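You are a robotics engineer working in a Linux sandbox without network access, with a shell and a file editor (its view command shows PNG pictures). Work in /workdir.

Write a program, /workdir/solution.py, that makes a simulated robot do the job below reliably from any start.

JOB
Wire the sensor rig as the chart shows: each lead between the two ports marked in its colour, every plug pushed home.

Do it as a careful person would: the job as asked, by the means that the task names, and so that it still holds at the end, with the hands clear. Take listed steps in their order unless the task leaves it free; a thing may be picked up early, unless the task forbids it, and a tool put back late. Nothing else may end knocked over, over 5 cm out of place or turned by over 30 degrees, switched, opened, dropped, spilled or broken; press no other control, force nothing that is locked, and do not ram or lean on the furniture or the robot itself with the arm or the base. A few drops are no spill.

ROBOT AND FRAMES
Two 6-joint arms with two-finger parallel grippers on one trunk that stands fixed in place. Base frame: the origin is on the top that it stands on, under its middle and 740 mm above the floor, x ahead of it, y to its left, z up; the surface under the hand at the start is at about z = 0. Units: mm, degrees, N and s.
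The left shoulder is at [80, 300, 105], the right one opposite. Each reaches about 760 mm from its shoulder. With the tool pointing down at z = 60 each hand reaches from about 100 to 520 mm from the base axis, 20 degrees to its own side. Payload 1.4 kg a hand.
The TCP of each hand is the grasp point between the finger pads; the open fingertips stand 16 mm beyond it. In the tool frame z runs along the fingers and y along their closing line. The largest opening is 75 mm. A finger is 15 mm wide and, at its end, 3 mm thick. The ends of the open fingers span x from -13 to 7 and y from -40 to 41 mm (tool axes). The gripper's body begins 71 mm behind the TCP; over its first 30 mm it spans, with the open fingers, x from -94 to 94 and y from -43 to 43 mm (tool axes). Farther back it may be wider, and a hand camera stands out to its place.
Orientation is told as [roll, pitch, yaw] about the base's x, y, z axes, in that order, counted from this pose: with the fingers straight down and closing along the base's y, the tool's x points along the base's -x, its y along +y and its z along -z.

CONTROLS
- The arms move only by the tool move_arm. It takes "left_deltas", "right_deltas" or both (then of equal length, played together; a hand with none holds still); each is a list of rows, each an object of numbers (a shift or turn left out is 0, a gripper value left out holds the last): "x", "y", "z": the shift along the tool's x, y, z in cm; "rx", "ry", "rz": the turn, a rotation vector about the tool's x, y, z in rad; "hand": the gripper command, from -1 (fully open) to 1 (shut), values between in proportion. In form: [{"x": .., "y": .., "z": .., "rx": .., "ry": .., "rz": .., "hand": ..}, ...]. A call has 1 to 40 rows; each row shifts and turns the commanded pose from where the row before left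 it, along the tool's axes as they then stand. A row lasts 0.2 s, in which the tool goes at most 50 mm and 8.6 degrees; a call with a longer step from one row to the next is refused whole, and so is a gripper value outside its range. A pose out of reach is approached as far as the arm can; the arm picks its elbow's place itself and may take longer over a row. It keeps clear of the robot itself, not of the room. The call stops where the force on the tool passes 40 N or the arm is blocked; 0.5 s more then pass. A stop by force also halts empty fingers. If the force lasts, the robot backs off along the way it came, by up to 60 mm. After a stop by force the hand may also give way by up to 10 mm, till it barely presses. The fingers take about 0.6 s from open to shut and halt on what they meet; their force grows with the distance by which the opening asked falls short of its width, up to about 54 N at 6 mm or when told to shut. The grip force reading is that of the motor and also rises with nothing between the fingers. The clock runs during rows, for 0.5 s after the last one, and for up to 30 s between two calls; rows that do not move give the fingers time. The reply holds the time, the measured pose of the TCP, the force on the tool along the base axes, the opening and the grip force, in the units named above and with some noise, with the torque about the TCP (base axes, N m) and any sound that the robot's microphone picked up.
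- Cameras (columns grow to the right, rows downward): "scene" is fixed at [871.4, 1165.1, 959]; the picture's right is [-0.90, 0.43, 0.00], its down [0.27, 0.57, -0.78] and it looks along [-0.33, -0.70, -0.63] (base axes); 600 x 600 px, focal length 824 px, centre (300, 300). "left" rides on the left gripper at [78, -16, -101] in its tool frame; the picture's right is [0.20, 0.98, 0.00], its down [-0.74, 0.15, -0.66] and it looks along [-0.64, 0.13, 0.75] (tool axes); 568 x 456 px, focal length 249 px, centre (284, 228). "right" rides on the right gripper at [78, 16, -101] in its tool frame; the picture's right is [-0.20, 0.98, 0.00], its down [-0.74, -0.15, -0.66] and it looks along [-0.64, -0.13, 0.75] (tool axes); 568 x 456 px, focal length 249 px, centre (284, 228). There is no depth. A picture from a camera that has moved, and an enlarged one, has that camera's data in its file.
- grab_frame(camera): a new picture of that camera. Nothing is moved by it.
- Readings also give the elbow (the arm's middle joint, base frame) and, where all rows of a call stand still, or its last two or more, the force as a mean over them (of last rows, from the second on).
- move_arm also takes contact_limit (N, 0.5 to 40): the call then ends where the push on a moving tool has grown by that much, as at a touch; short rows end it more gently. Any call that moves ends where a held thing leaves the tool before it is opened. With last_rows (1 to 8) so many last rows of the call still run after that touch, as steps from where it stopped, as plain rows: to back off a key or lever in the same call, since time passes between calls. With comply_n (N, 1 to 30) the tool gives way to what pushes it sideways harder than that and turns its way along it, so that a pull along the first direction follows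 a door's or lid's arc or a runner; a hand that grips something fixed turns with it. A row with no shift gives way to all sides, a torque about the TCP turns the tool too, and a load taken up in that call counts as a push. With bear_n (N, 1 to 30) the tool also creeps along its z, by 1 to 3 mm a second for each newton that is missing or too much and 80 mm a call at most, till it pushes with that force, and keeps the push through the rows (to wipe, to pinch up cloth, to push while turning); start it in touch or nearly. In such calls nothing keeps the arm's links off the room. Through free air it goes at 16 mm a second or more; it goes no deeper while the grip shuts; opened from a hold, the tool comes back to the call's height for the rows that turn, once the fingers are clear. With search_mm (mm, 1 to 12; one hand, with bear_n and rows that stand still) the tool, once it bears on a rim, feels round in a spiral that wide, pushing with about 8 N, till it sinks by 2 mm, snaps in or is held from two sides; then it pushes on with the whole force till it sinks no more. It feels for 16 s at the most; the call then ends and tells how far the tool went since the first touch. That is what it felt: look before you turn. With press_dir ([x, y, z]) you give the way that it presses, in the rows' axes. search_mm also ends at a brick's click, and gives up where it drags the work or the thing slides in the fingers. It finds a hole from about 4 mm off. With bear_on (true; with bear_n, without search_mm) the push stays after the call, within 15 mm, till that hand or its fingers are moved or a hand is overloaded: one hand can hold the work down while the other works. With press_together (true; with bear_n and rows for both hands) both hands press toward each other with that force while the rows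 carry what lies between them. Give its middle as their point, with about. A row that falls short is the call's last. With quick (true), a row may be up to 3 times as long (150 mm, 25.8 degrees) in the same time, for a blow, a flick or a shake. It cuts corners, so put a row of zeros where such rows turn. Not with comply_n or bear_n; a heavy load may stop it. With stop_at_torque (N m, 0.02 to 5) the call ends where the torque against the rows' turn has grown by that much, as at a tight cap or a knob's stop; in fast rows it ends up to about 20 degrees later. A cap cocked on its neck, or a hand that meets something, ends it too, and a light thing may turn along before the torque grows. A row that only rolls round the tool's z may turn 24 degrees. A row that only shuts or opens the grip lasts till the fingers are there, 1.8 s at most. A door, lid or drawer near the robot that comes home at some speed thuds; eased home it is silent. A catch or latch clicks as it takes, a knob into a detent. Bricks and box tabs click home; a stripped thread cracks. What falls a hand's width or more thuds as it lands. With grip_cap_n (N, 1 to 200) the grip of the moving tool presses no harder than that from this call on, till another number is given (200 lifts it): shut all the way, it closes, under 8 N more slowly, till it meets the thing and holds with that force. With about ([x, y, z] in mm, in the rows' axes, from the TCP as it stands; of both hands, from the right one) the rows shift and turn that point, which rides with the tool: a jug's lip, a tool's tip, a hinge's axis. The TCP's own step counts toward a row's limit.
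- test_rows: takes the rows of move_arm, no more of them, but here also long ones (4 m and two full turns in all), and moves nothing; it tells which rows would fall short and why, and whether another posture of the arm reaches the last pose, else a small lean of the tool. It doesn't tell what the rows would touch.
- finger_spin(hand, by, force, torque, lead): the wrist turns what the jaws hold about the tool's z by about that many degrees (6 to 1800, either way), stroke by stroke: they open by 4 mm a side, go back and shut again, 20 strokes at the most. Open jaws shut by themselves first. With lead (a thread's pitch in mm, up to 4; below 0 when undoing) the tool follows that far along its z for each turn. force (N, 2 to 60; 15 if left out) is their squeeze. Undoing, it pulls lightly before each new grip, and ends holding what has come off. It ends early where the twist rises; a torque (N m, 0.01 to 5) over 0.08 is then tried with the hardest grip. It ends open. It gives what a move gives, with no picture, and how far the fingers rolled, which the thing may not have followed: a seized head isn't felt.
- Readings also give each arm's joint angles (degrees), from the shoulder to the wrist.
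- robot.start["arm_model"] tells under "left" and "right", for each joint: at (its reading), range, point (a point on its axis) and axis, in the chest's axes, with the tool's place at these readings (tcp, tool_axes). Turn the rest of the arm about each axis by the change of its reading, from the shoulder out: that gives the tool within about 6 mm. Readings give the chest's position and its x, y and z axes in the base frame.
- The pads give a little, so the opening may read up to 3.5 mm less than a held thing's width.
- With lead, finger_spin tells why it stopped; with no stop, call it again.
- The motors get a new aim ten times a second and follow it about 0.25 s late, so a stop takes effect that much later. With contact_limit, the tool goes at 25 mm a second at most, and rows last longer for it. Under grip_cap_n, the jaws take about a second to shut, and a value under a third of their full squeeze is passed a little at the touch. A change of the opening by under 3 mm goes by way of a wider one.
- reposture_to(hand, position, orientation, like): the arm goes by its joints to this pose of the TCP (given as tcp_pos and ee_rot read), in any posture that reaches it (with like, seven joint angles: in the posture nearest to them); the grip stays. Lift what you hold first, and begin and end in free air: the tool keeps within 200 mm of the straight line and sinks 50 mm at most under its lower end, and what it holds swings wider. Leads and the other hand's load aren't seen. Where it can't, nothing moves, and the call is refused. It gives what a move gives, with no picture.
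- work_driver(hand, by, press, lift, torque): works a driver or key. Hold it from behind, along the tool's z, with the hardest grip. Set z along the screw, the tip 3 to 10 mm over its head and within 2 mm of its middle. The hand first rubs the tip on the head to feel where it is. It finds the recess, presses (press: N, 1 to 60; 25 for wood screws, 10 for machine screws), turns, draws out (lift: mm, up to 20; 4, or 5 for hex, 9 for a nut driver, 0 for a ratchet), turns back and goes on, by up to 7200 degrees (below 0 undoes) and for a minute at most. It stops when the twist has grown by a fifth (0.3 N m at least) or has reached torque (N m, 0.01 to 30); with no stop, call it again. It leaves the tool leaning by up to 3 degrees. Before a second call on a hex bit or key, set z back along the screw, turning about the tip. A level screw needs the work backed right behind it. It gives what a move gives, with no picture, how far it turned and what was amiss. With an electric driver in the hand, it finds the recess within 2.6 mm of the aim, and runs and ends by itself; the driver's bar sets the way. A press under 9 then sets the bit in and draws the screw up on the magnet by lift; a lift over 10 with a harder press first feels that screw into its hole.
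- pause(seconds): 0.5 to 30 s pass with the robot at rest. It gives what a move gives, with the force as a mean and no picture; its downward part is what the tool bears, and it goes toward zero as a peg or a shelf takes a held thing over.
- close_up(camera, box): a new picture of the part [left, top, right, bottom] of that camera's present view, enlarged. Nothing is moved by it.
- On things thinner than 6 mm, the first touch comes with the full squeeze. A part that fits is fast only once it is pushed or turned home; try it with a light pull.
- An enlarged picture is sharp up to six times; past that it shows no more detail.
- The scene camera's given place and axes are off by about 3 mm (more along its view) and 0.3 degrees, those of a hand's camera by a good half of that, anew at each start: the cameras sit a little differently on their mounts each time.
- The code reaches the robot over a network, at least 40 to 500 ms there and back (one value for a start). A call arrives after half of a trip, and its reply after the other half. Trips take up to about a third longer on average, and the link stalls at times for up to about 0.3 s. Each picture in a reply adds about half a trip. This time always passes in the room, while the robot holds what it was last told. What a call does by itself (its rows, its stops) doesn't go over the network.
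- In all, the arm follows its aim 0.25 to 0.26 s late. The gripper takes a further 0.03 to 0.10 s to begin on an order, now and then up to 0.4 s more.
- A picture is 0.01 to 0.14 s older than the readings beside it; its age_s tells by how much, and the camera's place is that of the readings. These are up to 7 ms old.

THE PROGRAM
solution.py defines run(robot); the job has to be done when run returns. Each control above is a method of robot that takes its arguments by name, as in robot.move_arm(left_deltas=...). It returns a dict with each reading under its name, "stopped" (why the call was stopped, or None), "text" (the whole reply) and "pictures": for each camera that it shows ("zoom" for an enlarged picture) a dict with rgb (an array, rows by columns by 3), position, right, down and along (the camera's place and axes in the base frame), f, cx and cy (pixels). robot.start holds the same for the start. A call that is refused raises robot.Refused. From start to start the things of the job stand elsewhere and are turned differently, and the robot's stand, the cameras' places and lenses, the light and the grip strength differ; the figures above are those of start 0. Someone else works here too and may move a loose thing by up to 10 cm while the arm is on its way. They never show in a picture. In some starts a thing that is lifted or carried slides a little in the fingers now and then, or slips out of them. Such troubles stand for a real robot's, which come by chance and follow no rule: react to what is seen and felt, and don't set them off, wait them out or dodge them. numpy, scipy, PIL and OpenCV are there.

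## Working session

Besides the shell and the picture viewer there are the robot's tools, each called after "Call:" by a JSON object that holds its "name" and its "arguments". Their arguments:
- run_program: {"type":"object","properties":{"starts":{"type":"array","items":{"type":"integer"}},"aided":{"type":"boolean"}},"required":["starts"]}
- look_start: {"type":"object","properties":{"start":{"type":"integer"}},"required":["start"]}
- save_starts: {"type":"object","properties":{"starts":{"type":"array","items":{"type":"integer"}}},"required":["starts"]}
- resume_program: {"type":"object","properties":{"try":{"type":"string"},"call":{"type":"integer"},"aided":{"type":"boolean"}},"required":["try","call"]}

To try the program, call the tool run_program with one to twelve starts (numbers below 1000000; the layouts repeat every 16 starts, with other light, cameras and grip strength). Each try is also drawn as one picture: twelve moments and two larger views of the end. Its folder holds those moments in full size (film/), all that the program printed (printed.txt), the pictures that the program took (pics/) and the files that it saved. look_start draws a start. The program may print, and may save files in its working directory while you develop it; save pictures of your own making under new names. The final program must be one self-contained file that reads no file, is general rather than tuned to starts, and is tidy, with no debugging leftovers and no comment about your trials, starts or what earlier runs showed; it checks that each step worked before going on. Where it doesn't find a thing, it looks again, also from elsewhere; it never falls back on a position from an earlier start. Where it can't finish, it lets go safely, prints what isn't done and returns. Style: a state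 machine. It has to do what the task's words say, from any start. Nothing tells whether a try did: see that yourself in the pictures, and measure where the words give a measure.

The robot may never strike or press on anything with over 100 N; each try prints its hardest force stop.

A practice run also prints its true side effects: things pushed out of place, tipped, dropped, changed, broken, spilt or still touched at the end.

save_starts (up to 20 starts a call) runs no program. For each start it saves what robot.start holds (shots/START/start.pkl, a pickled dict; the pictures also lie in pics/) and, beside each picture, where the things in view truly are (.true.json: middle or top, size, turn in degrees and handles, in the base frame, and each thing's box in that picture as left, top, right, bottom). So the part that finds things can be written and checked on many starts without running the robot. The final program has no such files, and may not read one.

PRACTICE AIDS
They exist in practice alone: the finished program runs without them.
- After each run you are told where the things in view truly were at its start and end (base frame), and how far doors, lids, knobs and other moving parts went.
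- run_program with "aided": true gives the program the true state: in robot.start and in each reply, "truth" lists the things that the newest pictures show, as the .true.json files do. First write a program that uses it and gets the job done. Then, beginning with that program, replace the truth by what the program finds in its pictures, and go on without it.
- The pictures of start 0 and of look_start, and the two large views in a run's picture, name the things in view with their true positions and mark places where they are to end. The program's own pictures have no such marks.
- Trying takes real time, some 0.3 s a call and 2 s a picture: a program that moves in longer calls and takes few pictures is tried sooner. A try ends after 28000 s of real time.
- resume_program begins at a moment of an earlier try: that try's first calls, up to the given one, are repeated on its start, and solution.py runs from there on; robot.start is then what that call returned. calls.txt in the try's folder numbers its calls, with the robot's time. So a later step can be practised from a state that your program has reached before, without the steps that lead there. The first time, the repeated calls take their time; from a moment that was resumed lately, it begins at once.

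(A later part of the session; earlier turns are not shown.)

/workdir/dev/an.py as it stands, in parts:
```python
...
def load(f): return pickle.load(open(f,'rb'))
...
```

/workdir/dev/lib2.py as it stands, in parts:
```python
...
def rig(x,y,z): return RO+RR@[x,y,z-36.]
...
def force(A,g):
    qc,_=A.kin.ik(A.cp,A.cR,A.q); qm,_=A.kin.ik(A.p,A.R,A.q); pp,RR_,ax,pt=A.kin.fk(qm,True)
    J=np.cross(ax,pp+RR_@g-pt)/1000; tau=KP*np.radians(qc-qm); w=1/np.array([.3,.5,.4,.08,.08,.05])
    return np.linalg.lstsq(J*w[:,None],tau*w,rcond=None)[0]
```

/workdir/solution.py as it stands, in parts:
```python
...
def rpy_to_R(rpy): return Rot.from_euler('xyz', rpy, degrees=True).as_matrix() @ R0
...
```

View /workdir/v/a.png

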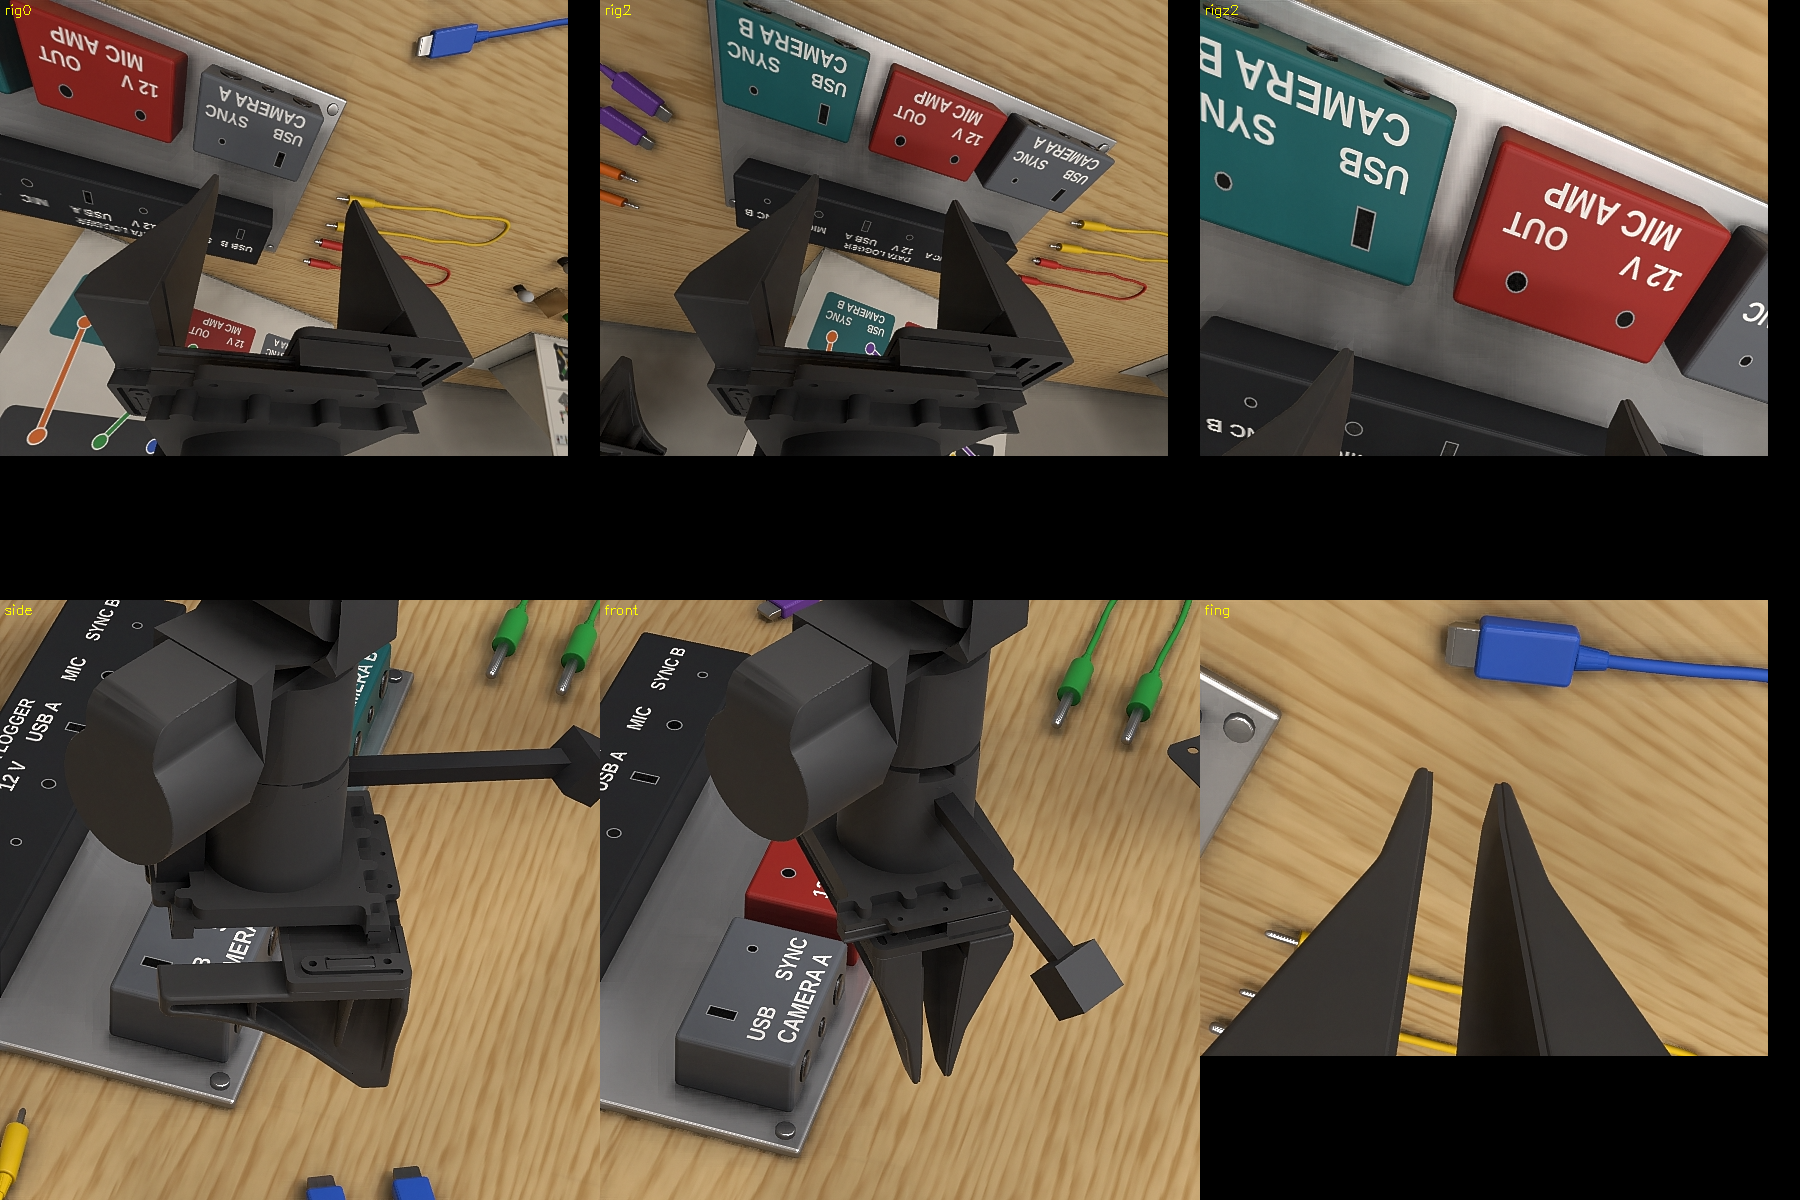

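```bash
cd /workdir; cat > src/1_base.py <<'E'
"""Wire the sensor rig as its chart shows.

The left arm does the work; the right one is parked out of its way.  The arm first
finds the rig and calibrates itself on the rig's ports.  It then takes each plug
from the table, turns it upright in a light grip against a side wall of the rig,
lines it up over its port and pushes until it snaps home.

Lengths are in mm, angles in degrees, forces in N.  Unless said otherwise, places
are in the rig's frame: origin on the table under the rig's middle, x along the
rows of ports, y toward the data logger, z up.
"""
from collections import namedtuple
from itertools import product

import cv2
import numpy as np
from scipy.optimize import least_squares
from scipy.spatial.transform import Rotation

# ------------------------------------------------------------------ the parts

# A kind of plug: the body's width and thickness, the length of the metal tip,
# and the size of the white rim round the port that takes it.
Kind = namedtuple("Kind", "width thickness tip rim")
USB = Kind(17.0, 10.0, 9.0, (6.5, 14.0))
SYNC = Kind(11.0, 11.0, 14.0, (5.4, 5.4))
POWER = Kind(12.0, 12.0, 10.0, (7.4, 7.4))
JACK = Kind(14.0, 14.0, 30.0, (8.3, 8.3))
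BODY = 30.0
SLEEVE = 10.0

TOP = 36.0
PORTS = np.array([(x, 45.0, TOP) for x in (-120, -72, -24, 24, 72, 120)]
                 + [(x, -49.0, TOP) for x in (-132, -84, -24, 24, 84, 132)])
PORT_KINDS = [USB, SYNC, POWER, USB, JACK, SYNC, USB, SYNC, POWER, JACK, USB, SYNC]

# The rig's blocks as (lowest corner, highest corner).
LOGGER = np.array([(-150, 25, 0), (150, 90, TOP)])
CAMERA_A = np.array([(-155, -93, 0), (-61, -33, TOP)])
AMPLIFIER = np.array([(-46, -93, 0), (46, -33, TOP)])
CAMERA_B = np.array([(61, -93, 0), (155, -33, TOP)])
PLATE = np.array([(-175, -100, 0), (175, 100, 4.0)])
BLOCKS = (LOGGER, CAMERA_A, AMPLIFIER, CAMERA_B, PLATE)

# The chart is a view of the rig from above, drawn on a sheet that leans back.
CHART_SCALE = 1.2
CHART_LEAN = 64.0
CHART_HALF = np.array([212.0, 156.0])

# Each paint as (hue, tolerance of the hue, least saturation).
PAINTS = {"red": (5, 11, 0.60), "orange": (23, 6.5, 0.70), "yellow": (47, 7, 0.66),
          "green": (122, 30, 0.38), "blue": (223, 18, 0.42), "purple": (273, 22, 0.36),
          "teal": (182, 18, 0.40)}
LEAD_COLOURS = ("red", "orange", "yellow", "green", "blue", "purple")
WOOD = np.array([1.0, 0.82, 0.545])

UP = np.array([0.0, 0.0, 1.0])


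# ------------------------------------------------------------------- geometry

def unit(v):
    v = np.asarray(v, float)
    return v / np.linalg.norm(v, axis=-1, keepdims=True)


def wrap(angle):
    return (angle + 180.0) % 360.0 - 180.0


def azimuth(v):
    return np.degrees(np.arctan2(v[..., 1], v[..., 0]))


def heading(angle):
    a = np.radians(angle)
    return np.stack([np.cos(a), np.sin(a), np.zeros_like(a)], -1)


def euler(order, *angles):
    angles = np.stack(np.broadcast_arrays(*angles), -1).astype(float)
    return Rotation.from_euler(order, angles, degrees=True).as_matrix()


def turn_vector(R):
    return Rotation.from_matrix(R).as_rotvec()


def frame(R=np.eye(3), p=(0.0, 0.0, 0.0)):
    """The 4 x 4 pose (or a stack of them) with these axes and this origin."""
    R, p = np.asarray(R, float), np.asarray(p, float)
    T = np.zeros(np.broadcast_shapes(R.shape[:-2], p.shape[:-1]) + (4, 4))
    T[..., :3, :3], T[..., :3, 3], T[..., 3, 3] = R, p, 1.0
    return T


def nudge(x):
    """The pose for a shift x[:3] and a rotation vector x[3:]."""
    return frame(Rotation.from_rotvec(x[3:6], degrees=True).as_matrix(), x[:3])


def shifted(T, by):
    return frame(T[..., :3, :3], T[..., :3, 3] + by)


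def placed(R, point, target):
    """The pose with axes R that brings its own `point` to `target`."""
    return frame(R, target - R @ np.asarray(point, float))


def apply(T, points):
    return np.asarray(points, float) @ T[:3, :3].T + T[:3, 3]


def invert(T):
    return np.linalg.inv(T)


def between(A, B, shares):
    """Poses on the straight way from A to B."""
    spin = turn_vector(A[:3, :3].T @ B[:3, :3])
    R = A[:3, :3] @ Rotation.from_rotvec(np.outer(shares, spin)).as_matrix()
    return frame(R, A[:3, 3] + np.outer(shares, B[:3, 3] - A[:3, 3]))


def separation(A, B):
    """The distance and the angle between two poses."""
    cosine = (np.sum(A[:3, :3] * B[:3, :3]) - 1) / 2
    return np.linalg.norm(A[:3, 3] - B[:3, 3]), np.degrees(np.arccos(np.clip(cosine, -1, 1)))


def tool_axes(facing, tilt, roll=0.0):
    """Fingers down, the camera's side toward the azimuth `facing` and lifted by `tilt`."""
    return euler("ZXY", facing, roll, -np.asarray(tilt, float)) @ np.diag([1.0, -1.0, -1.0])


def box_distance(points, box):
    beyond = np.maximum(box[0] - points, points - box[1])
    return np.linalg.norm(np.maximum(beyond, 0), axis=-1) + np.minimum(beyond.max(-1), 0)


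def corners(box):
    return np.array(list(product(*box.T)))


E
cat > src/2_view.py <<'E'
# ------------------------------------------------------------------- pictures

class View:
    """A picture and the pose of its camera."""

    def __init__(self, rgb, pose, focal, centre):
        self.rgb, self.pose, self.focal, self.centre = rgb, pose, focal, np.asarray(centre, float)
        self.size = np.array(rgb.shape[1::-1])

    def moved(self, pose):
        return View(self.rgb, pose, self.focal, self.centre)

    def local(self, points):
        return (np.asarray(points, float) - self.pose[:3, 3]) @ self.pose[:3, :3]

    def project(self, points):
        p = self.local(points)
        return self.centre + self.focal * p[..., :2] / np.maximum(p[..., 2:], 1.0)

    def scale(self, points):
        """Pixels to the millimetre at these points."""
        return self.focal / np.maximum(self.local(points)[..., 2], 1.0)

    def shows(self, points, margin=0.0):
        u = self.project(points)
        inside = np.all((u >= margin) & (u <= self.size - 1 - margin), -1)
        return inside & (self.local(points)[..., 2] > 1.0)

    def rays(self, pixels):
        u = (np.asarray(pixels, float) - self.centre) / self.focal
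        return np.concatenate([u, np.ones_like(u[..., :1])], -1) @ self.pose[:3, :3].T

    def on_level(self, pixels, height):
        rays, origin = self.rays(pixels), self.pose[:3, 3]
        return origin + rays * ((height - origin[2]) / np.minimum(rays[..., 2:], -1e-3))

    def flat(self, plane, half, step, image=None):
        """The picture as it lies on the x-y plane of the pose `plane`, and the grid there."""
        xs, ys = (np.arange(-h, h + step / 2, step) for h in half)
        grid = apply(plane, np.stack([*np.meshgrid(xs, ys), np.zeros((len(ys), len(xs)))], -1))
        image = self.rgb if image is None else image
        blur = 0.4 * step * self.scale(plane[:3, 3])
        if 0.6 < blur < 10:
            image = cv2.GaussianBlur(image, (0, 0), blur)
        return cv2.remap(image, self.project(grid).astype(np.float32), None, cv2.INTER_LINEAR), grid


def camera_pose(picture):
    axes = np.array([picture["right"], picture["down"], picture["along"]], float).T
    return frame(Rotation.from_matrix(axes).as_matrix(), picture["position"])


def hsv(rgb):
    return cv2.split(cv2.cvtColor(rgb.astype(np.float32) / 255, cv2.COLOR_RGB2HSV))


def white_balance(rgb):
    """Gains that take a camera's colour cast off the wooden table."""
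    hue, saturation, value = hsv(rgb)
    wood = (abs(hue - 36) < 14) & (abs(saturation - 0.47) < 0.2) & (abs(value - 0.62) < 0.33)
    if wood.mean() < 0.03:
        return np.ones(3)
    gains = WOOD / np.median(rgb[wood] / rgb[wood][:, :1], 0)
    return gains / gains.max()


def paint_mask(rgb, colour):
    middle, tolerance, least = PAINTS[colour]
    hue, saturation, value = hsv(rgb)
    mask = (abs(wrap(hue - middle)) < tolerance) & (saturation > least) & (saturation * value > 0.06)
    return mask.astype(np.uint8)


def peaks(image, least, apart):
    """Sub-pixel places (column, row) and heights of an image's peaks, highest first."""
    tallest = cv2.dilate(image, np.ones((2 * apart + 1,) * 2, np.uint8))
    rows, cols = np.nonzero(((image >= tallest) & (image > least))[1:-1, 1:-1])
    found = []
    for r, c in sorted(zip(rows + 1, cols + 1), key=lambda at: -image[at]):
        if all(max(abs(c - u[0]), abs(r - u[1])) > apart for u, _ in found):
            shift = [0.5 * (a - b) / min(a + b - 2 * m, -1e-6)
                     for a, m, b in (image[r, c - 1:c + 2], image[r - 1:r + 2, c])]
            found.append((np.array([c, r]) + shift, float(image[r, c])))
    return found


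def at_pixels(image, pixels):
    pixels = np.asarray(pixels, np.float32)
    values = cv2.remap(image.astype(np.float32), pixels.reshape(1, -1, 2), None, cv2.INTER_LINEAR)
    return values.reshape(pixels.shape[:-1] + image.shape[2:])


# ---------------------------------------------------------- the rig, the chart

def rig_guesses(view):
    """Rough poses of the rig, from its red amplifier and its teal camera beside it."""
    image, grid = view.flat(frame(p=(300, 200, TOP / 2)), (600, 600), 4.0)
    middles = {}
    for colour in ("red", "teal"):
        mask = cv2.morphologyEx(paint_mask(image, colour), cv2.MORPH_CLOSE, np.ones((3, 3)))
        mask = cv2.morphologyEx(mask, cv2.MORPH_OPEN, np.ones((5, 5)))
        _, _, stats, centres = cv2.connectedComponentsWithStats(mask)
        middles[colour] = [at_pixels(grid, c) for c, s in zip(centres[1:], stats[1:])
                           if 2000 < 16 * s[4] < 16000]
    for red, teal in product(middles["red"], middles["teal"]):
        if 75 < np.linalg.norm(teal - red) < 145:
            between_them = (AMPLIFIER.mean(0) + CAMERA_B.mean(0)) / 2
            yield placed(euler("Z", azimuth(teal - red)), between_them, (red + teal) / 2)


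def port_pattern(kind, step, blur):
    """What a port looks like from above: a black hole in a thin white rim."""
    half = np.array(kind.rim) / 2
    x, y = np.meshgrid(*(np.arange(-n, n + 1) * step for n in np.round((half + 2.0) / step)))
    outside = np.maximum(abs(x) - half[0], abs(y) - half[1]) if kind is USB else np.hypot(x, y) - half[0]
    width = np.hypot(0.3, blur)
    rim = 0.2 / width * np.exp(-0.5 * (outside / width) ** 2)
    return (rim + 0.1 * np.tanh(outside / width)).astype(np.float32)


def port_sightings(view, port, reach):
    """Places near where the port should be that look like it, each with its likeness."""
    step, kind = 0.25, PORT_KINDS[port]
    if not view.shows(PORTS[port], -reach * view.scale(PORTS[port])):
        return []
    pattern = port_pattern(kind, step, 0.7 / view.scale(PORTS[port]))
    half = (np.array(pattern.shape[::-1]) - 1) / 2 * step + reach
    image, _ = view.flat(frame(p=PORTS[port]), half, step, view.rgb.min(2))
    likeness = cv2.matchTemplate(image.astype(np.float32), pattern, cv2.TM_CCOEFF_NORMED)
    return [(PORTS[port] + [*(u * step - reach), 0], score) for u, score in peaks(likeness, 0.5, 8)[:3]]


def find_ports(view, reach):
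    """The pixels of those ports that agree on one small shift, turn and scale of the rig."""
    seen = [(port, place, score) for port in range(len(PORTS))
            for place, score in port_sightings(view, port, reach)]
    if len(seen) < 3:
        return {}
    ports, places, scores = (np.array(column) for column in zip(*seen))
    model, found = PORTS[ports, :2] @ [1, 1j], places[:, :2] @ [1, 1j]
    slack, best, best_score = 1.0 + 0.12 * reach, {}, 0.0
    for a, b in product(range(len(seen)), repeat=2):
        if ports[a] >= ports[b]:
            continue
        factor = (found[b] - found[a]) / (model[b] - model[a])
        misses = abs(found[a] + factor * (model - model[a]) - found)
        agreeing = {ports[i]: i for i in np.argsort(scores) if misses[i] < slack}
        score = sum(scores[i] - 0.3 * misses[i] / slack for i in agreeing.values())
        if abs(factor - 1) < 0.15 and len(agreeing) >= 3 and score > best_score:
            best, best_score = agreeing, score
    return {int(port): view.project(places[i]) for port, i in best.items()}


def refit_camera(view, pixels, freedom=20.0):
    """The view with its camera moved so that the ports fall on their pixels."""
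    points, seen = PORTS[list(pixels)], np.array(list(pixels.values()))

    def misses(x):
        off = (view.moved(view.pose @ nudge(x)).project(points) - seen) / view.scale(points)[:, None]
        return np.r_[off.ravel() / 0.3, x[:3] / freedom, x[3:] / (0.1 * freedom)]

    return view.moved(view.pose @ nudge(least_squares(misses, np.zeros(6), loss="soft_l1").x))


def chart_pose(x):
    """The pose of the sheet's middle for its x, y, azimuth and a change of lean and height."""
    lean = CHART_LEAN + x[3]
    return frame(euler("ZX", x[2], lean), (x[0], x[1], CHART_HALF[1] * np.sin(np.radians(lean)) + x[4]))


def chart_marks(view, sheet):
    """For each colour, the two round marks in white rims near the plane of `sheet`."""
    step = 0.75
    image, grid = view.flat(sheet, CHART_HALF + (110, 50), step)
    whiteness = image.min(2)
    ring = heading(np.arange(0, 360, 15))[:, :2] / step
    marks = {}
    for colour in LEAD_COLOURS:
        mask = cv2.morphologyEx(paint_mask(image, colour), cv2.MORPH_CLOSE, np.ones((3, 3)))
        depth = cv2.GaussianBlur(cv2.distanceTransform(mask, cv2.DIST_L2, 5), (0, 0), 1.0) * step
        ranked = []
        for u, radius in peaks(depth, 2.6, 10):
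            profile = at_pixels(whiteness, u + np.arange(radius, 2.2 * radius + 2, 0.5)[:, None, None] * ring)
            contrast = np.percentile(profile.max(0), 20) - at_pixels(whiteness, u)
            if radius < 9 and contrast > 25:
                ranked.append((radius * contrast, at_pixels(grid, u)))
        marks[colour] = [place for _, place in sorted(ranked, key=lambda mark: -mark[0])[:2]]
    return marks


def read_chart(view, guess):
    """The pair of ports for each colour and the sheet's pose, or None if the view doesn't tell."""
    marks = chart_marks(view, chart_pose(guess))
    if any(len(pair) < 2 for pair in marks.values()):
        return None
    ends = np.array([sorted(pair, key=lambda place: -place[2]) for pair in marks.values()])
    ports = np.argsort(np.argsort(ends[..., 0], 0), 0) + [0, len(PORTS) // 2]
    drawn = PORTS[ports.ravel()] * [CHART_SCALE, CHART_SCALE, 0]
    seen = view.project(ends.reshape(-1, 3))

    def misses(x):
        points = apply(chart_pose(x), drawn)
        return np.r_[((view.project(points) - seen) / view.scale(points)[:, None]).ravel(), x[3:] / 5]

    fit = least_squares(misses, guess)
    if abs(fit.fun).max() > 6 or any(PORT_KINDS[a] is not PORT_KINDS[b] for a, b in ports):
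        return None
    return dict(zip(marks, ports.tolist())), chart_pose(fit.x)


E
cat > src/4_arm.py <<'E'
# -------------------------------------------------------------------- the arm

class Chain:
    """One arm's kinematics in the base frame, as its motors read it."""

    def __init__(self, model, chest):
        joints = [i for i, (low, high) in enumerate(model["range"]) if high > low]
        self.low, self.high = np.array(model["range"])[joints].T
        self.axes = unit(np.array(model["axis"])[joints])
        self.points = np.array(model["point"])[joints] + chest
        self.home = frame(Rotation.from_matrix(np.array(model["tool_axes"]).T).as_matrix(),
                          np.add(model["tcp"], chest))
        self.home, self.axes, self.points = self.unfold(-np.array(model["at"])[joints])
        self.wrist = np.array([self.points[5, 0], self.points[0, 1], self.points[5, 2]])

    def unfold(self, q):
        """The tool's pose, and each joint's axis and a point on it."""
        q = np.asarray(q, float)
        T, axes, points = frame(p=np.zeros(q.shape[:-1] + (3,))), [], []
        for i, (axis, point) in enumerate(zip(self.axes, self.points)):
            axes.append(T[..., :3, :3] @ axis)
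            points.append(T[..., :3, :3] @ point + T[..., :3, 3])
            R = Rotation.from_rotvec(q[..., i, None] * axis, degrees=True).as_matrix()
            T = T @ placed(R, point, point)
        return T @ self.home, np.stack(axes, -2), np.stack(points, -2)

    def forward(self, q):
        return self.unfold(q)[0]

    def inverse(self, T):
        """Joint angles for the pose; a pose that is too far gives a straight elbow."""
        moved = T @ invert(self.home)
        wrist = moved[..., :3, :3] @ self.wrist + moved[..., :3, 3] - self.points[0]
        swing = -azimuth(wrist)
        M = euler("Z", swing) @ moved[..., :3, :3]
        pitch = np.arctan2(-M[..., 0, 1], -M[..., 2, 1])
        shoulder, upper, fore, hand = np.diff([*self.points[:4], self.wrist], axis=0) @ [1j, 0, 1]
        span = wrist[..., 2] + 1j * np.hypot(wrist[..., 0], wrist[..., 1]) - shoulder - hand * np.exp(1j * pitch)
        cosine = (abs(span) ** 2 - abs(upper) ** 2 - abs(fore) ** 2) / (2 * abs(upper * fore))
        elbow = np.arccos(np.clip(cosine, -1, 1)) - np.angle(fore / upper)
        lift = np.angle(span / (upper + fore * np.exp(1j * elbow)))
        rest = [lift, elbow, pitch - lift - elbow, np.arccos(np.clip(M[..., 1, 1], -1, 1)),
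                np.arctan2(-M[..., 1, 0], M[..., 1, 2])]
        return wrap(np.stack([swing, *np.degrees(rest)], -1))

    def slack(self, q):
        """How far the joints are from their limits and the elbow from being straight."""
        low = np.maximum(self.low, [-180, -180, STRAIGHT_ELBOW, -180, -180, -180])
        return np.minimum(q - low, self.high - q).min(-1)

    def within(self, q, margin=0.5):
        return np.clip(q, self.low + margin, self.high - margin)


STRAIGHT_ELBOW = 24.0
JOINT_STIFFNESS = np.array([80.0, 80.0, 80.0, 10.0, 10.0, 10.0])
ROW_STEP, ROW_TURN, MAX_ROWS = 45.0, 8.2, 40
FULL_OPENING = 75.0
# How far the calibration may stray: the stand's pose, the joints' zeros, the camera's mount.
CALIBRATION_SPREAD = np.array([30, 30, 8, 1.2, 1.2, 10] + [1.2] * 5 + [2.0] + [1.5] * 3 + [0.25] * 3)


class Arm:
    """An arm that is moved in the rig's frame, as far as it has been calibrated to it."""

    def __init__(self, robot, side, sounds):
        self.robot, self.side, self.sounds = robot, side, sounds
        self.chain = Chain(robot.start["arm_model"][side], np.array(robot.start["chest position"]))
        self.note(robot.start)
        self.aim, self.goal, self.sag = self.read, self.q, np.zeros(6)
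        self.mount = invert(self.read) @ camera_pose(robot.start["pictures"][side])
        self.anchor(np.eye(4))

    # calibration

    def anchor(self, stand):
        """Start a calibration from this guess of the base frame's pose."""
        self.stand, self.errors, self.sightings = stand, np.zeros(len(CALIBRATION_SPREAD)), []

    def base(self, errors=None):
        return nudge((self.errors if errors is None else errors)[:6]) @ self.stand

    def tool(self, q=None, errors=None):
        errors = self.errors if errors is None else errors
        return self.base(errors) @ self.chain.forward((self.q if q is None else q) + errors[6:12])

    def lens(self, errors=None):
        """The hand camera's pose in the tool's frame."""
        return self.mount @ nudge((self.errors if errors is None else errors)[12:])

    def learn(self, view, pixels):
        """Refit the calibration with ports that the hand camera sees from here."""
        self.sightings += [(self.q, PORTS[port], (pixel - view.centre) / view.focal)
                           for port, pixel in pixels.items()]
        q, ports, bearings = (np.array(column) for column in zip(*self.sightings))

        def misses(errors):
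            cameras = self.tool(q, errors) @ self.lens(errors)
            local = np.einsum("nij,ni->nj", cameras[:, :3, :3], ports - cameras[:, :3, 3])
            return np.r_[(local[:, :2] - bearings * local[:, 2:]).ravel(), errors / CALIBRATION_SPREAD]

        self.errors = least_squares(misses, self.errors, loss="soft_l1", f_scale=1.5, ftol=1e-4).x

    def joints(self, T):
        return self.chain.inverse(invert(self.base()) @ T) - self.errors[6:12]

    def foot(self):
        return apply(self.base(), self.chain.points[0]) * [1, 1, 0]

    # motion

    def note(self, reply):
        rpy = reply[self.side + "_ee_rot"]
        self.read = frame(euler("xyz", *rpy) @ np.diag([-1.0, 1.0, -1.0]), reply[self.side + "_tcp_pos"])
        self.q = self.chain.inverse(self.read)
        self.opening = reply[self.side + "_opening"]

    def play(self, rows, **options):
        """Play rows; False if the arm was stopped or fell short."""
        for first in range(0, len(rows), MAX_ROWS):
            reply = self.robot.move_arm(**{self.side + "_deltas": rows[first:first + MAX_ROWS]}, **options)
            self.note(reply)
            self.sounds.append(str(reply.get("heard", "")))
            if reply["stopped"] or any("out of reach" in key for key in reply):
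                self.aim, self.goal = self.read, self.q
                return False
        return True

    def rows_through(self, commands, step):
        rows, last = [], self.aim
        for pose in self.chain.forward(self.chain.within(np.array(commands))):
            distance, angle = separation(last, pose)
            count = int(max(distance / step, angle / ROW_TURN)) + 1
            for part in between(last, pose, np.arange(1, count + 1) / count):
                change = invert(last) @ part
                values = np.r_[change[:3, 3] / 10, turn_vector(change[:3, :3])]
                rows.append(dict(zip(("x", "y", "z", "rx", "ry", "rz"), values.tolist())))
                last = part
        return rows, last

    def follow(self, path, step=ROW_STEP, rest=0, lean=0.0, opening=None):
        """Go through these joint angles, with the commands beyond them by `lean`."""
        rows, self.aim = self.rows_through(np.array(path) + self.sag + lean, step)
        self.goal = path[-1]
        if opening is not None:
            rows[0]["hand"] = self.hand_value(opening)
        return self.play(rows + [{"x": 0.0}] * rest)

    def leaning(self, q, force, point):
        """What the soft joints' commands must add for a tool's point to press with this force."""
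        T, axes, points = self.chain.unfold(q)
        levers = np.cross(axes, apply(T, point) - points) / 1000
        return np.degrees(levers @ (self.base()[:3, :3].T @ force) / JOINT_STIFFNESS)

    def straight(self, start, T, step=ROW_STEP):
        distance, angle = separation(self.tool(start), T)
        count = int(max(distance / (0.95 * step), angle / (0.95 * ROW_TURN))) + 1
        poses = between(self.tool(start), T, np.arange(1, count + 1) / count)
        return list(self.chain.within(self.joints(poses)))

    def line(self, T, step=ROW_STEP, **options):
        return self.follow(self.straight(self.goal, T, step), step, **options)

    def swing(self, start, end, height):
        """A way by the joints that keeps the tool above `height`."""
        fine = self.chain.forward(start + np.linspace(0, 1, 21)[:, None] * (end - start))
        distances, angles = np.array([separation(a, b) for a, b in zip(fine, fine[1:])]).T
        work = np.r_[0, np.cumsum(np.maximum(distances / ROW_STEP, angles / ROW_TURN) + 1e-6)]
        count = int(work[-1] / 0.92) + 1
        shares = np.interp(np.arange(1, count + 1) / count * work[-1], work, np.linspace(0, 1, 21))
        poses = self.tool(start + shares[:, None] * (end - start))
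        floor = min(height, self.tool(start)[2, 3], self.tool(end)[2, 3])
        poses[:, 2, 3] = np.maximum(poses[:, 2, 3], floor)
        return list(self.chain.within(self.joints(poses)))

    def raised(self, T, height):
        """Joint angles for the pose lifted to `height`, drawn in where that is out of reach."""
        inward = unit((self.foot() - T[:3, 3]) * [1, 1, 0])
        q = self.joints(shifted(T, max(height - T[2, 3], 0) * UP + np.arange(0, 200, 10)[:, None] * inward))
        return self.chain.within(q[np.argmax(q[:, 2] > STRAIGHT_ELBOW + 6)], 2.0)

    def travel(self, T, height, **options):
        """Go up to `height`, across, and down to the pose."""
        up, over = self.raised(self.tool(self.goal), height), self.raised(T, height)
        path = self.straight(self.goal, self.tool(up)) + self.swing(up, over, height) + self.straight(over, T)
        return self.follow(path, **options)

    def settle(self, tolerance, tries=3):
        """Work off what the soft joints lack of their goal."""
        for _ in range(tries):
            distance, angle = separation(self.tool(), self.tool(self.goal))
            if distance < tolerance and angle < 2.0:
                break
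            self.sag = np.clip(self.sag + 0.7 * (self.goal - self.q), -3.0, 3.0)
            self.follow([self.goal])

    @staticmethod
    def hand_value(opening):
        return float(np.clip(1 - 2 * opening / FULL_OPENING, -1, 1))

    def grip(self, opening, cap=None):
        options = {} if cap is None else {"grip_cap_n": cap}
        return self.play([{"hand": self.hand_value(opening)}], **options)


class Eyes:
    """The scene camera and the working hand's camera."""

    def __init__(self, robot, arm):
        self.robot, self.arm = robot, arm
        self.first = {name: robot.start["pictures"][name] for name in ("scene", arm.side)}
        self.gains = {name: white_balance(picture["rgb"]) for name, picture in self.first.items()}
        self.scene_pose = None

    def view_of(self, camera, picture):
        if camera == "scene":
            pose = self.arm.base() @ camera_pose(picture) if self.scene_pose is None else self.scene_pose
        else:
            self.arm.q = self.arm.chain.inverse(camera_pose(picture) @ invert(self.arm.mount))
            pose = self.arm.tool() @ self.arm.lens()
        rgb = cv2.transform(np.asarray(picture["rgb"]), np.diag(self.gains[camera]))
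        return View(rgb, pose, picture["f"], (picture["cx"] - 0.5, picture["cy"] - 0.5))

    def field(self, camera):
        """What the camera covers from where it is now, without taking a picture."""
        picture = self.first[camera]
        if camera == "scene":
            return self.view_of(camera, picture)
        return View(picture["rgb"], self.arm.tool() @ self.arm.lens(), picture["f"],
                    (picture["cx"] - 0.5, picture["cy"] - 0.5))

    def look(self, camera):
        return self.view_of(camera, self.robot.grab_frame(camera=camera)["pictures"][camera])

    def look_at(self, camera, point, radius):
        """An enlarged view of what lies within `radius` of the point."""
        field = self.field(camera)
        share = np.clip(2 * radius * field.scale(point) / field.size.min(), 1 / 6, 1)
        size = np.round(share * field.size)
        corner = np.clip(np.round(field.project(point) - size / 2), 0, field.size - size)
        reply = self.robot.close_up(camera=camera, box=[*corner.tolist(), *(corner + size).tolist()])
        return self.view_of(camera, reply["pictures"]["zoom"])


E
cat > dev/t_base.py <<'E'
import pickle,time,sys,glob
src=''.join(open(f'/workdir/src/{n}').read() for n in ('1_base.py','2_view.py','4_arm.py')); exec(src)
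np.set_printoptions(precision=2, suppress=True, linewidth=160)
class R: pass
for s in range(16):
    r=R(); r.start=pickle.load(open(f'/workdir/shots/{s}/start.pkl','rb'))
    A=Arm(r,'left',[]); E=Eyes(r,A); B=Arm(r,'right',[])
    if s==0:
        print(A.q,r.start['left_joint angles'],B.q,r.start['right_joint angles'])
        q=np.random.uniform(A.chain.low,A.chain.high,(1000,6)); q[:,1]=abs(q[:,1])*.5+10; q[:,2]=np.clip(q[:,2],24,130)
        T=A.chain.forward(q); q2=A.chain.inverse(T); print(np.percentile(abs(q2-q).max(1),[50,90,99]), np.percentile(np.abs(A.chain.forward(q2)-T)[:,:3,3].max(1),[50,90,99]))
        print(A.mount, E.gains)
    t=time.time(); out=[]
    for cam in ('left','scene'):
        V=E.view_of(cam,r.start['pictures'][cam])
        for G in rig_guesses(V):
            W=V.moved(invert(G)@V.pose); px=find_ports(W,22)
            out.append((cam,G[:2,3].round().tolist(),round(azimuth(G[:3,0])),len(px)))
    print(s,out,round(time.time()-t,1))
E
python3 dev/t_base.py
```

```text
Traceback (most recent call last):
  File "/workdir/dev/t_base.py", line 7, in <module>
    A=Arm(r,'left',[]); E=Eyes(r,A); B=Arm(r,'right',[])
  File "<string>", line 424, in __init__
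  File "<string>", line 470, in note
  File "<string>", line 399, in inverse
ValueError: all input arrays must have the same shape
```

```bash
cd /workdir; python3 - <<'E'
p='src/1_base.py'; s=open(p).read()
s=s.replace('''    return Rotation.from_euler(order, angles, degrees=True).as_matrix()
''','''    turns = Rotation.from_euler(order, angles.reshape(-1, len(order)), degrees=True)
    return turns.as_matrix().reshape(angles.shape[:-1] + (3, 3))
''')
open(p,'w').write(s)
E
python3 dev/t_base.py
```

```text
[ 0.4  25.74 73.85 81.71 89.69  0.39] [0.4, 25.8, 0.0, 73.8, 81.8, 89.7, 0.3] [ -11.95   31.35   98.81 -129.07   89.88 -168.47] [12.0, 25.8, 0.0, 72.5, 82.7, 89.9, 11.6]
[0.02 0.06 0.26] [0.04 0.06 0.08]
[[   0.2    -0.74   -0.64   78.21]
 [   0.98    0.15    0.13  -15.13]
 [   0.     -0.66    0.75 -101.07]
 [   0.      0.      0.      1.  ]] {'scene': array([1.  , 1.  , 0.98]), 'left': array([1.  , 1.  , 0.97])}
0 [('scene', [356.0, 199.0], -126, 3)] 0.3
1 [] 0.0
2 [('scene', [578.0, -75.0], -126, 0), ('scene', [402.0, 190.0], -136, 7)] 0.5
3 [('scene', [367.0, 195.0], -132, 7)] 0.3
4 [] 0.0
5 [] 0.0
6 [('scene', [595.0, -25.0], -123, 0)] 0.3
7 [] 0.0
8 [] 0.0
9 [('scene', [393.0, 197.0], -131, 4)] 0.3
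10 [('scene', [679.0, -27.0], -141, 3), ('scene', [376.0, 187.0], -128, 9)] 0.5
11 [('scene', [300.0, 116.0], -130, 6)] 0.3
12 [('scene', [586.0, -48.0], -132, 3), ('scene', [396.0, 209.0], -125, 4)] 0.5
13 [] 0.0
14 [('scene', [391.0, 202.0], -135, 6)] 0.3
15 [('scene', [320.0, 141.0], -134, 9)] 0.3
```

```bash
cd /workdir; sed -n '/^def run/,$p' runs/012_start0/solution.py; cat runs/012_start0/printed.txt | cut -c1-200; sed -n '/^def run/,$p' runs/011_start0/solution.py; cat runs/011_start0/printed.txt | cut -c1-200|tail -20; python3 - <<'E'
import sys,glob; sys.path.insert(0,'/workdir/dev')
from an import *
for run in ('runs/005_start0','runs/005_start16'):
    c=[]
    for f in sorted(glob.glob(run+'/c[0-9]*.pkl')):
        P=load(f); c.append(rpy_to_R(P['state']['left_ee_rot']).T@(P['position']-P['state']['left_tcp_pos']))
    print(np.mean(c,0),np.std(c,0))
S=load('shots/0/start.pkl'); print(S['arm_model']['right'])
E
```

```text
def run(robot):
    B = mk(robot); L = B.L
    at=lambda X,R,g,F=(0,0,0): cmdF(L,X,R,g,F,np.array([10,0,32.]))
    G=np.array([-6,0,12.]); az=RAZ-25; h=hv(az); Z=np.array([0,0,1.]); n=hv(RAZ)
    W=rig(-155,-76,24); Ln=29
    g=lambda lean: W+Ln*(-np.sin(np.radians(lean))*h+np.cos(np.radians(lean))*Z)-2*h
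    def st(t):
        p,R1=true_pose(L); print(t,unrig(p+R1@G),'tilt',np.degrees(np.arcsin(R1[2,0])).round(1),'F',(RR.T@force(L,np.array([10,0,32.]))).round(1),L.opening,B.last['left_grip_force'])
    L.go([at(g(44)-10*h,toolR(az,-35),G)],still=1)
    L.hand(1.0,grip_cap_n=1); B.call('pause',seconds=1); st('light'); tr(B)
    for lean,t,F in ((40,-35,0.3),(30,-35,0.6),(20,-32,0.8),(10,-25,0.8),(5,-18,0.8),(0,-15,0.8)):
        L.go([at(g(lean),toolR(az,t),G,F*n)],step=4,turn=3,still=1); st(f'push {unrig(g(lean))}'); tr(B)
    snap(B,'a3')
    L.go([at(g(0)-12*h,toolR(az,-15),G)],step=4,still=1); st('back'); 
    L.hand(1.0,grip_cap_n=50); st('firm'); snap(B,'a4'); tr(B)
light [-184.6  -61.9   45.6] tilt -34.9 F [-0.3  0.1 -0.4] 16.8 5.1
   truth [([-183.0, -64.7, 41.0], 44, -70.0), ([-160.4, -127.0, 5.0], 90, -78.0)]
push [-173.7  -67.3   46.2] [-179.1  -65.9   47.3] tilt -35.8 F [ 1.4 -0.2  0.7] 16.8 4.4
   truth [([-178.7, -69.0, 44.0], 42, -70.0), ([-161.1, -126.3, 5.0], 90, -79.0)]
push [-170.   -69.    49.1] [-177.4  -67.5   51. ] tilt -36.0 F [ 1.9 -0.2  0.8] 16.8 5.0
   truth [([-178.7, -70.4, 47.0], 39, -70.0), ([-160.4, -125.6, 5.0], 90, -81.0)]
push [-165.8  -71.    51.3] [-172.4  -69.5   54.8] tilt -33.5 F [ 1.9 -0.   0.1] 16.8 4.3
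   truth [([-175.2, -72.5, 50.0], 29, -69.0), ([-160.4, -124.2, 5.0], 90, -88.0)]
push [-161.4  -73.    52.6] [-170.1  -71.    56.4] tilt -27.0 F [ 2.1 -0.1 -0.1] 16.8 5.1
   truth [([-174.5, -73.2, 52.0], 24, -69.0), ([-160.4, -124.2, 5.0], 90, -88.0)]
push [-159.1  -74.1   52.9] [-168.5  -71.8   56.7] tilt -20.3 F [ 2.   0.  -0.4] 16.8 3.9
   truth [([-174.5, -73.2, 52.0], 22, -69.0), ([-160.4, -124.2, 5.0], 90, -88.0)]
push [-156.8  -75.2   53. ] [-165.6  -72.8   56.9] tilt -17.0 F [ 1.8  0.2 -1.1] 16.8 4.5
   truth [([-173.1, -73.2, 52.0], 16, -69.0), ([-160.4, -124.2, 5.0], 90, -88.0)]
back [-169.2  -70.6   54.2] tilt -15.0 F [-0.1  0.2 -1. ] 16.8 3.9
firm [-168.3  -69.4   54.2] tilt -15.0 F [-0.1  0.2 -1. ] 16.0 53.8
   truth [([-173.8, -68.3, 49.0], 18, -70.0), ([-160.4, -124.2, 5.0], 90, -88.0)]
def run(robot):
    B = mk(robot); L = B.L
    at=lambda X,R,g: cmd(L,X-R@g,R)
    D=[]; tip=np.array([-3,0,16.])
    def log(t):
        qc,_=L.kin.ik(L.cp,L.cR,L.q); qm,_=L.kin.ik(L.p,L.R,L.q)
        D.append((t,qc,qm,L.F,np.array(B.last['left_wrist_torque'])))
    L.hand(1.0)
    for X,az,t in (([300,470,-2.5],230,0),([300,470,-2.5],150,-20)):
        X=np.array(X); R=toolR(az,t)
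        L.go([at(X+[0,0,60],R,tip)]); L.go([at(X+[0,0,5],R,tip)],still=3); log('free')
        for d in ([0,0,-5],[0,0,-12],[0,0,-25],[12,0,-25],[-12,0,-25],[0,12,-25],[0,-12,-25],[0,0,-40],[20,0,-40],[-20,0,-40],[0,20,-40],[0,-20,-40],[0,0,-12],[0,0,5]):
            L.go([at(X+d,R,tip)],step=8,still=4); log(str(d)); p,R1=true_pose(L); print(d,np.round(p+R1@tip-X,1),L.F,np.round(D[-1][1]-D[-1][2],1))
        L.go([at(X+[0,0,60],R,tip)])
    pickle.dump(D,open('D.pkl','wb'))
[20, 0, -40] [ 2.2 -0.2 -2.8] [-3.7  0.9 21.2] [ 0.8  4.5  2.4 -8.8 -1.5  1. ]
[-20, 0, -40] [-0.8  2.3 -2.1] [ 1.5 -0.8 23.8] [-0.5  4.5  3.9 -4.1  2.4 -0.6]
[0, 20, -40] [-0.2  2.6 -2.7] [-0.7 -2.9 21.5] [-0.7  4.4  2.6 -8.3  2.9 -0.8]
[0, -20, -40] [ 1.7 -1.2 -2.6] [-2.   4.  23.4] [ 1.   4.6  3.8 -4.9 -2.5  1.2]
[0, 0, -12] [ 1.   1.3 -1.3] [-2.2 -2.2  5.5] [-0.2  1.6  0.6 -1.2 -0.5 -0.1]
[0, 0, 5] [0.1 1.4 6.6] [-1.5 -1.9  0.5] [-0.1  0.3  0.1  0.  -0.5 -0. ]
[0, 0, -5] [0.3 1.8 1.9] [-1.   0.4  5.5] [ 0.1  0.5  1.2 -1.5  0.   0.1]
[0, 0, -12] [0.7 2.1 1.9] [ 0.1  1.1 10.5] [ 0.2  1.2  2.1 -3.1  0.   0.2]
[0, 0, -25] [0.5 1.7 1. ] [-2.5 -0.1 20.1] [ 0.2  3.   3.1 -5.3  0.  -0.3]
[12, 0, -25] [1.9 1.3 0.9] [-6.8 -1.4 19.9] [ 0.9  3.6  2.3 -6.4 -0.8 -0.7]
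[-12, 0, -25] [-0.6  3.3  1.3] [-1.2 -2.6 18.4] [ 0.1  3.   2.9 -3.   1.7 -0.7]
[0, 12, -25] [-0.3  3.7  1.3] [-3.9 -4.2 17.9] [ 0.   3.6  2.2 -5.7  2.  -0.9]
[0, -12, -25] [1.7 0.9 0.9] [-5.4  0.5 19.4] [ 0.9  3.3  2.7 -3.5 -1.3 -0.1]
[0, 0, -40] [ 0.4  1.3 -2.4] [-7.9 -5.1 28.7] [ 0.3  5.2  3.4 -7.1  0.1 -1.3]
[20, 0, -40] [ 1.7  1.1 -2.8] [-9.8 -2.7 30. ] [  1.1   5.4   3.2 -10.2  -1.9  -1.2]
[-20, 0, -40] [-2.   2.7 -2.3] [-3.4 -2.8 28.1] [ 0.   4.5  4.  -4.3  3.2 -1.4]
[0, 20, -40] [-1.   3.4 -2.4] [-5.8 -4.9 28.3] [-0.2  5.3  2.9 -9.1  3.2 -1.6]
[0, -20, -40] [ 1.  0. -3.] [-8.5 -1.  28.7] [ 0.9  4.9  4.  -5.5 -3.3 -0.3]
[0, 0, -12] [1.  2.  1.6] [-1.9 -2.3  8.9] [-0.2  1.9  1.1 -1.8 -0.8 -0.7]
[0, 0, 5] [-0.2  1.9  6.6] [-2.1 -2.1  0.4] [-0.2  0.3  0.1  0.1 -0.8 -0.2]
[  78.1   -15.64 -101.27] [0.52 0.64 0.29]
[  77.65  -16.65 -100.89] [0.67 0.44 0.27]
{'at': [11.98, 25.83, 0.0, 72.54, 82.73, 89.85, 11.56], 'range': [[-148.0, 173.0], [-88.0, 118.0], [0.0, 0.0], [2.0, 175.0], [-88.0, 88.0], [2.0, 178.0], [-118.0, 118.0]], 'point': [[60.0, -300.0, -40.9], [79.6, -295.8, 0.0], [79.6, -295.8, 0.0], [192.1, -271.9, 237.7], [437.7, -219.8, 261.3], [475.0, -211.9, 186.6], [435.7, -220.2, 152.1]], 'axis': [[0.0, 0.0, 1.0], [-0.2076, 0.9782, 0.0], [0.0, 0.0, 0.0], [-0.2076, 0.9782, 0.0], [-0.2076, 0.9782, 0.0], [-0.978, -0.2076, 0.0193], [-0.0194, -0.0015, -0.9998]], 'slides': [False, False, False, False, False, False, False], 'tcp': [389.1, -220.7, 21.9], 'tool_axes': [[-0.9998, -0.0073, 0.0194], [-0.0073, 1.0, -0.0013], [-0.0194, -0.0015, -0.9998]]}
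```

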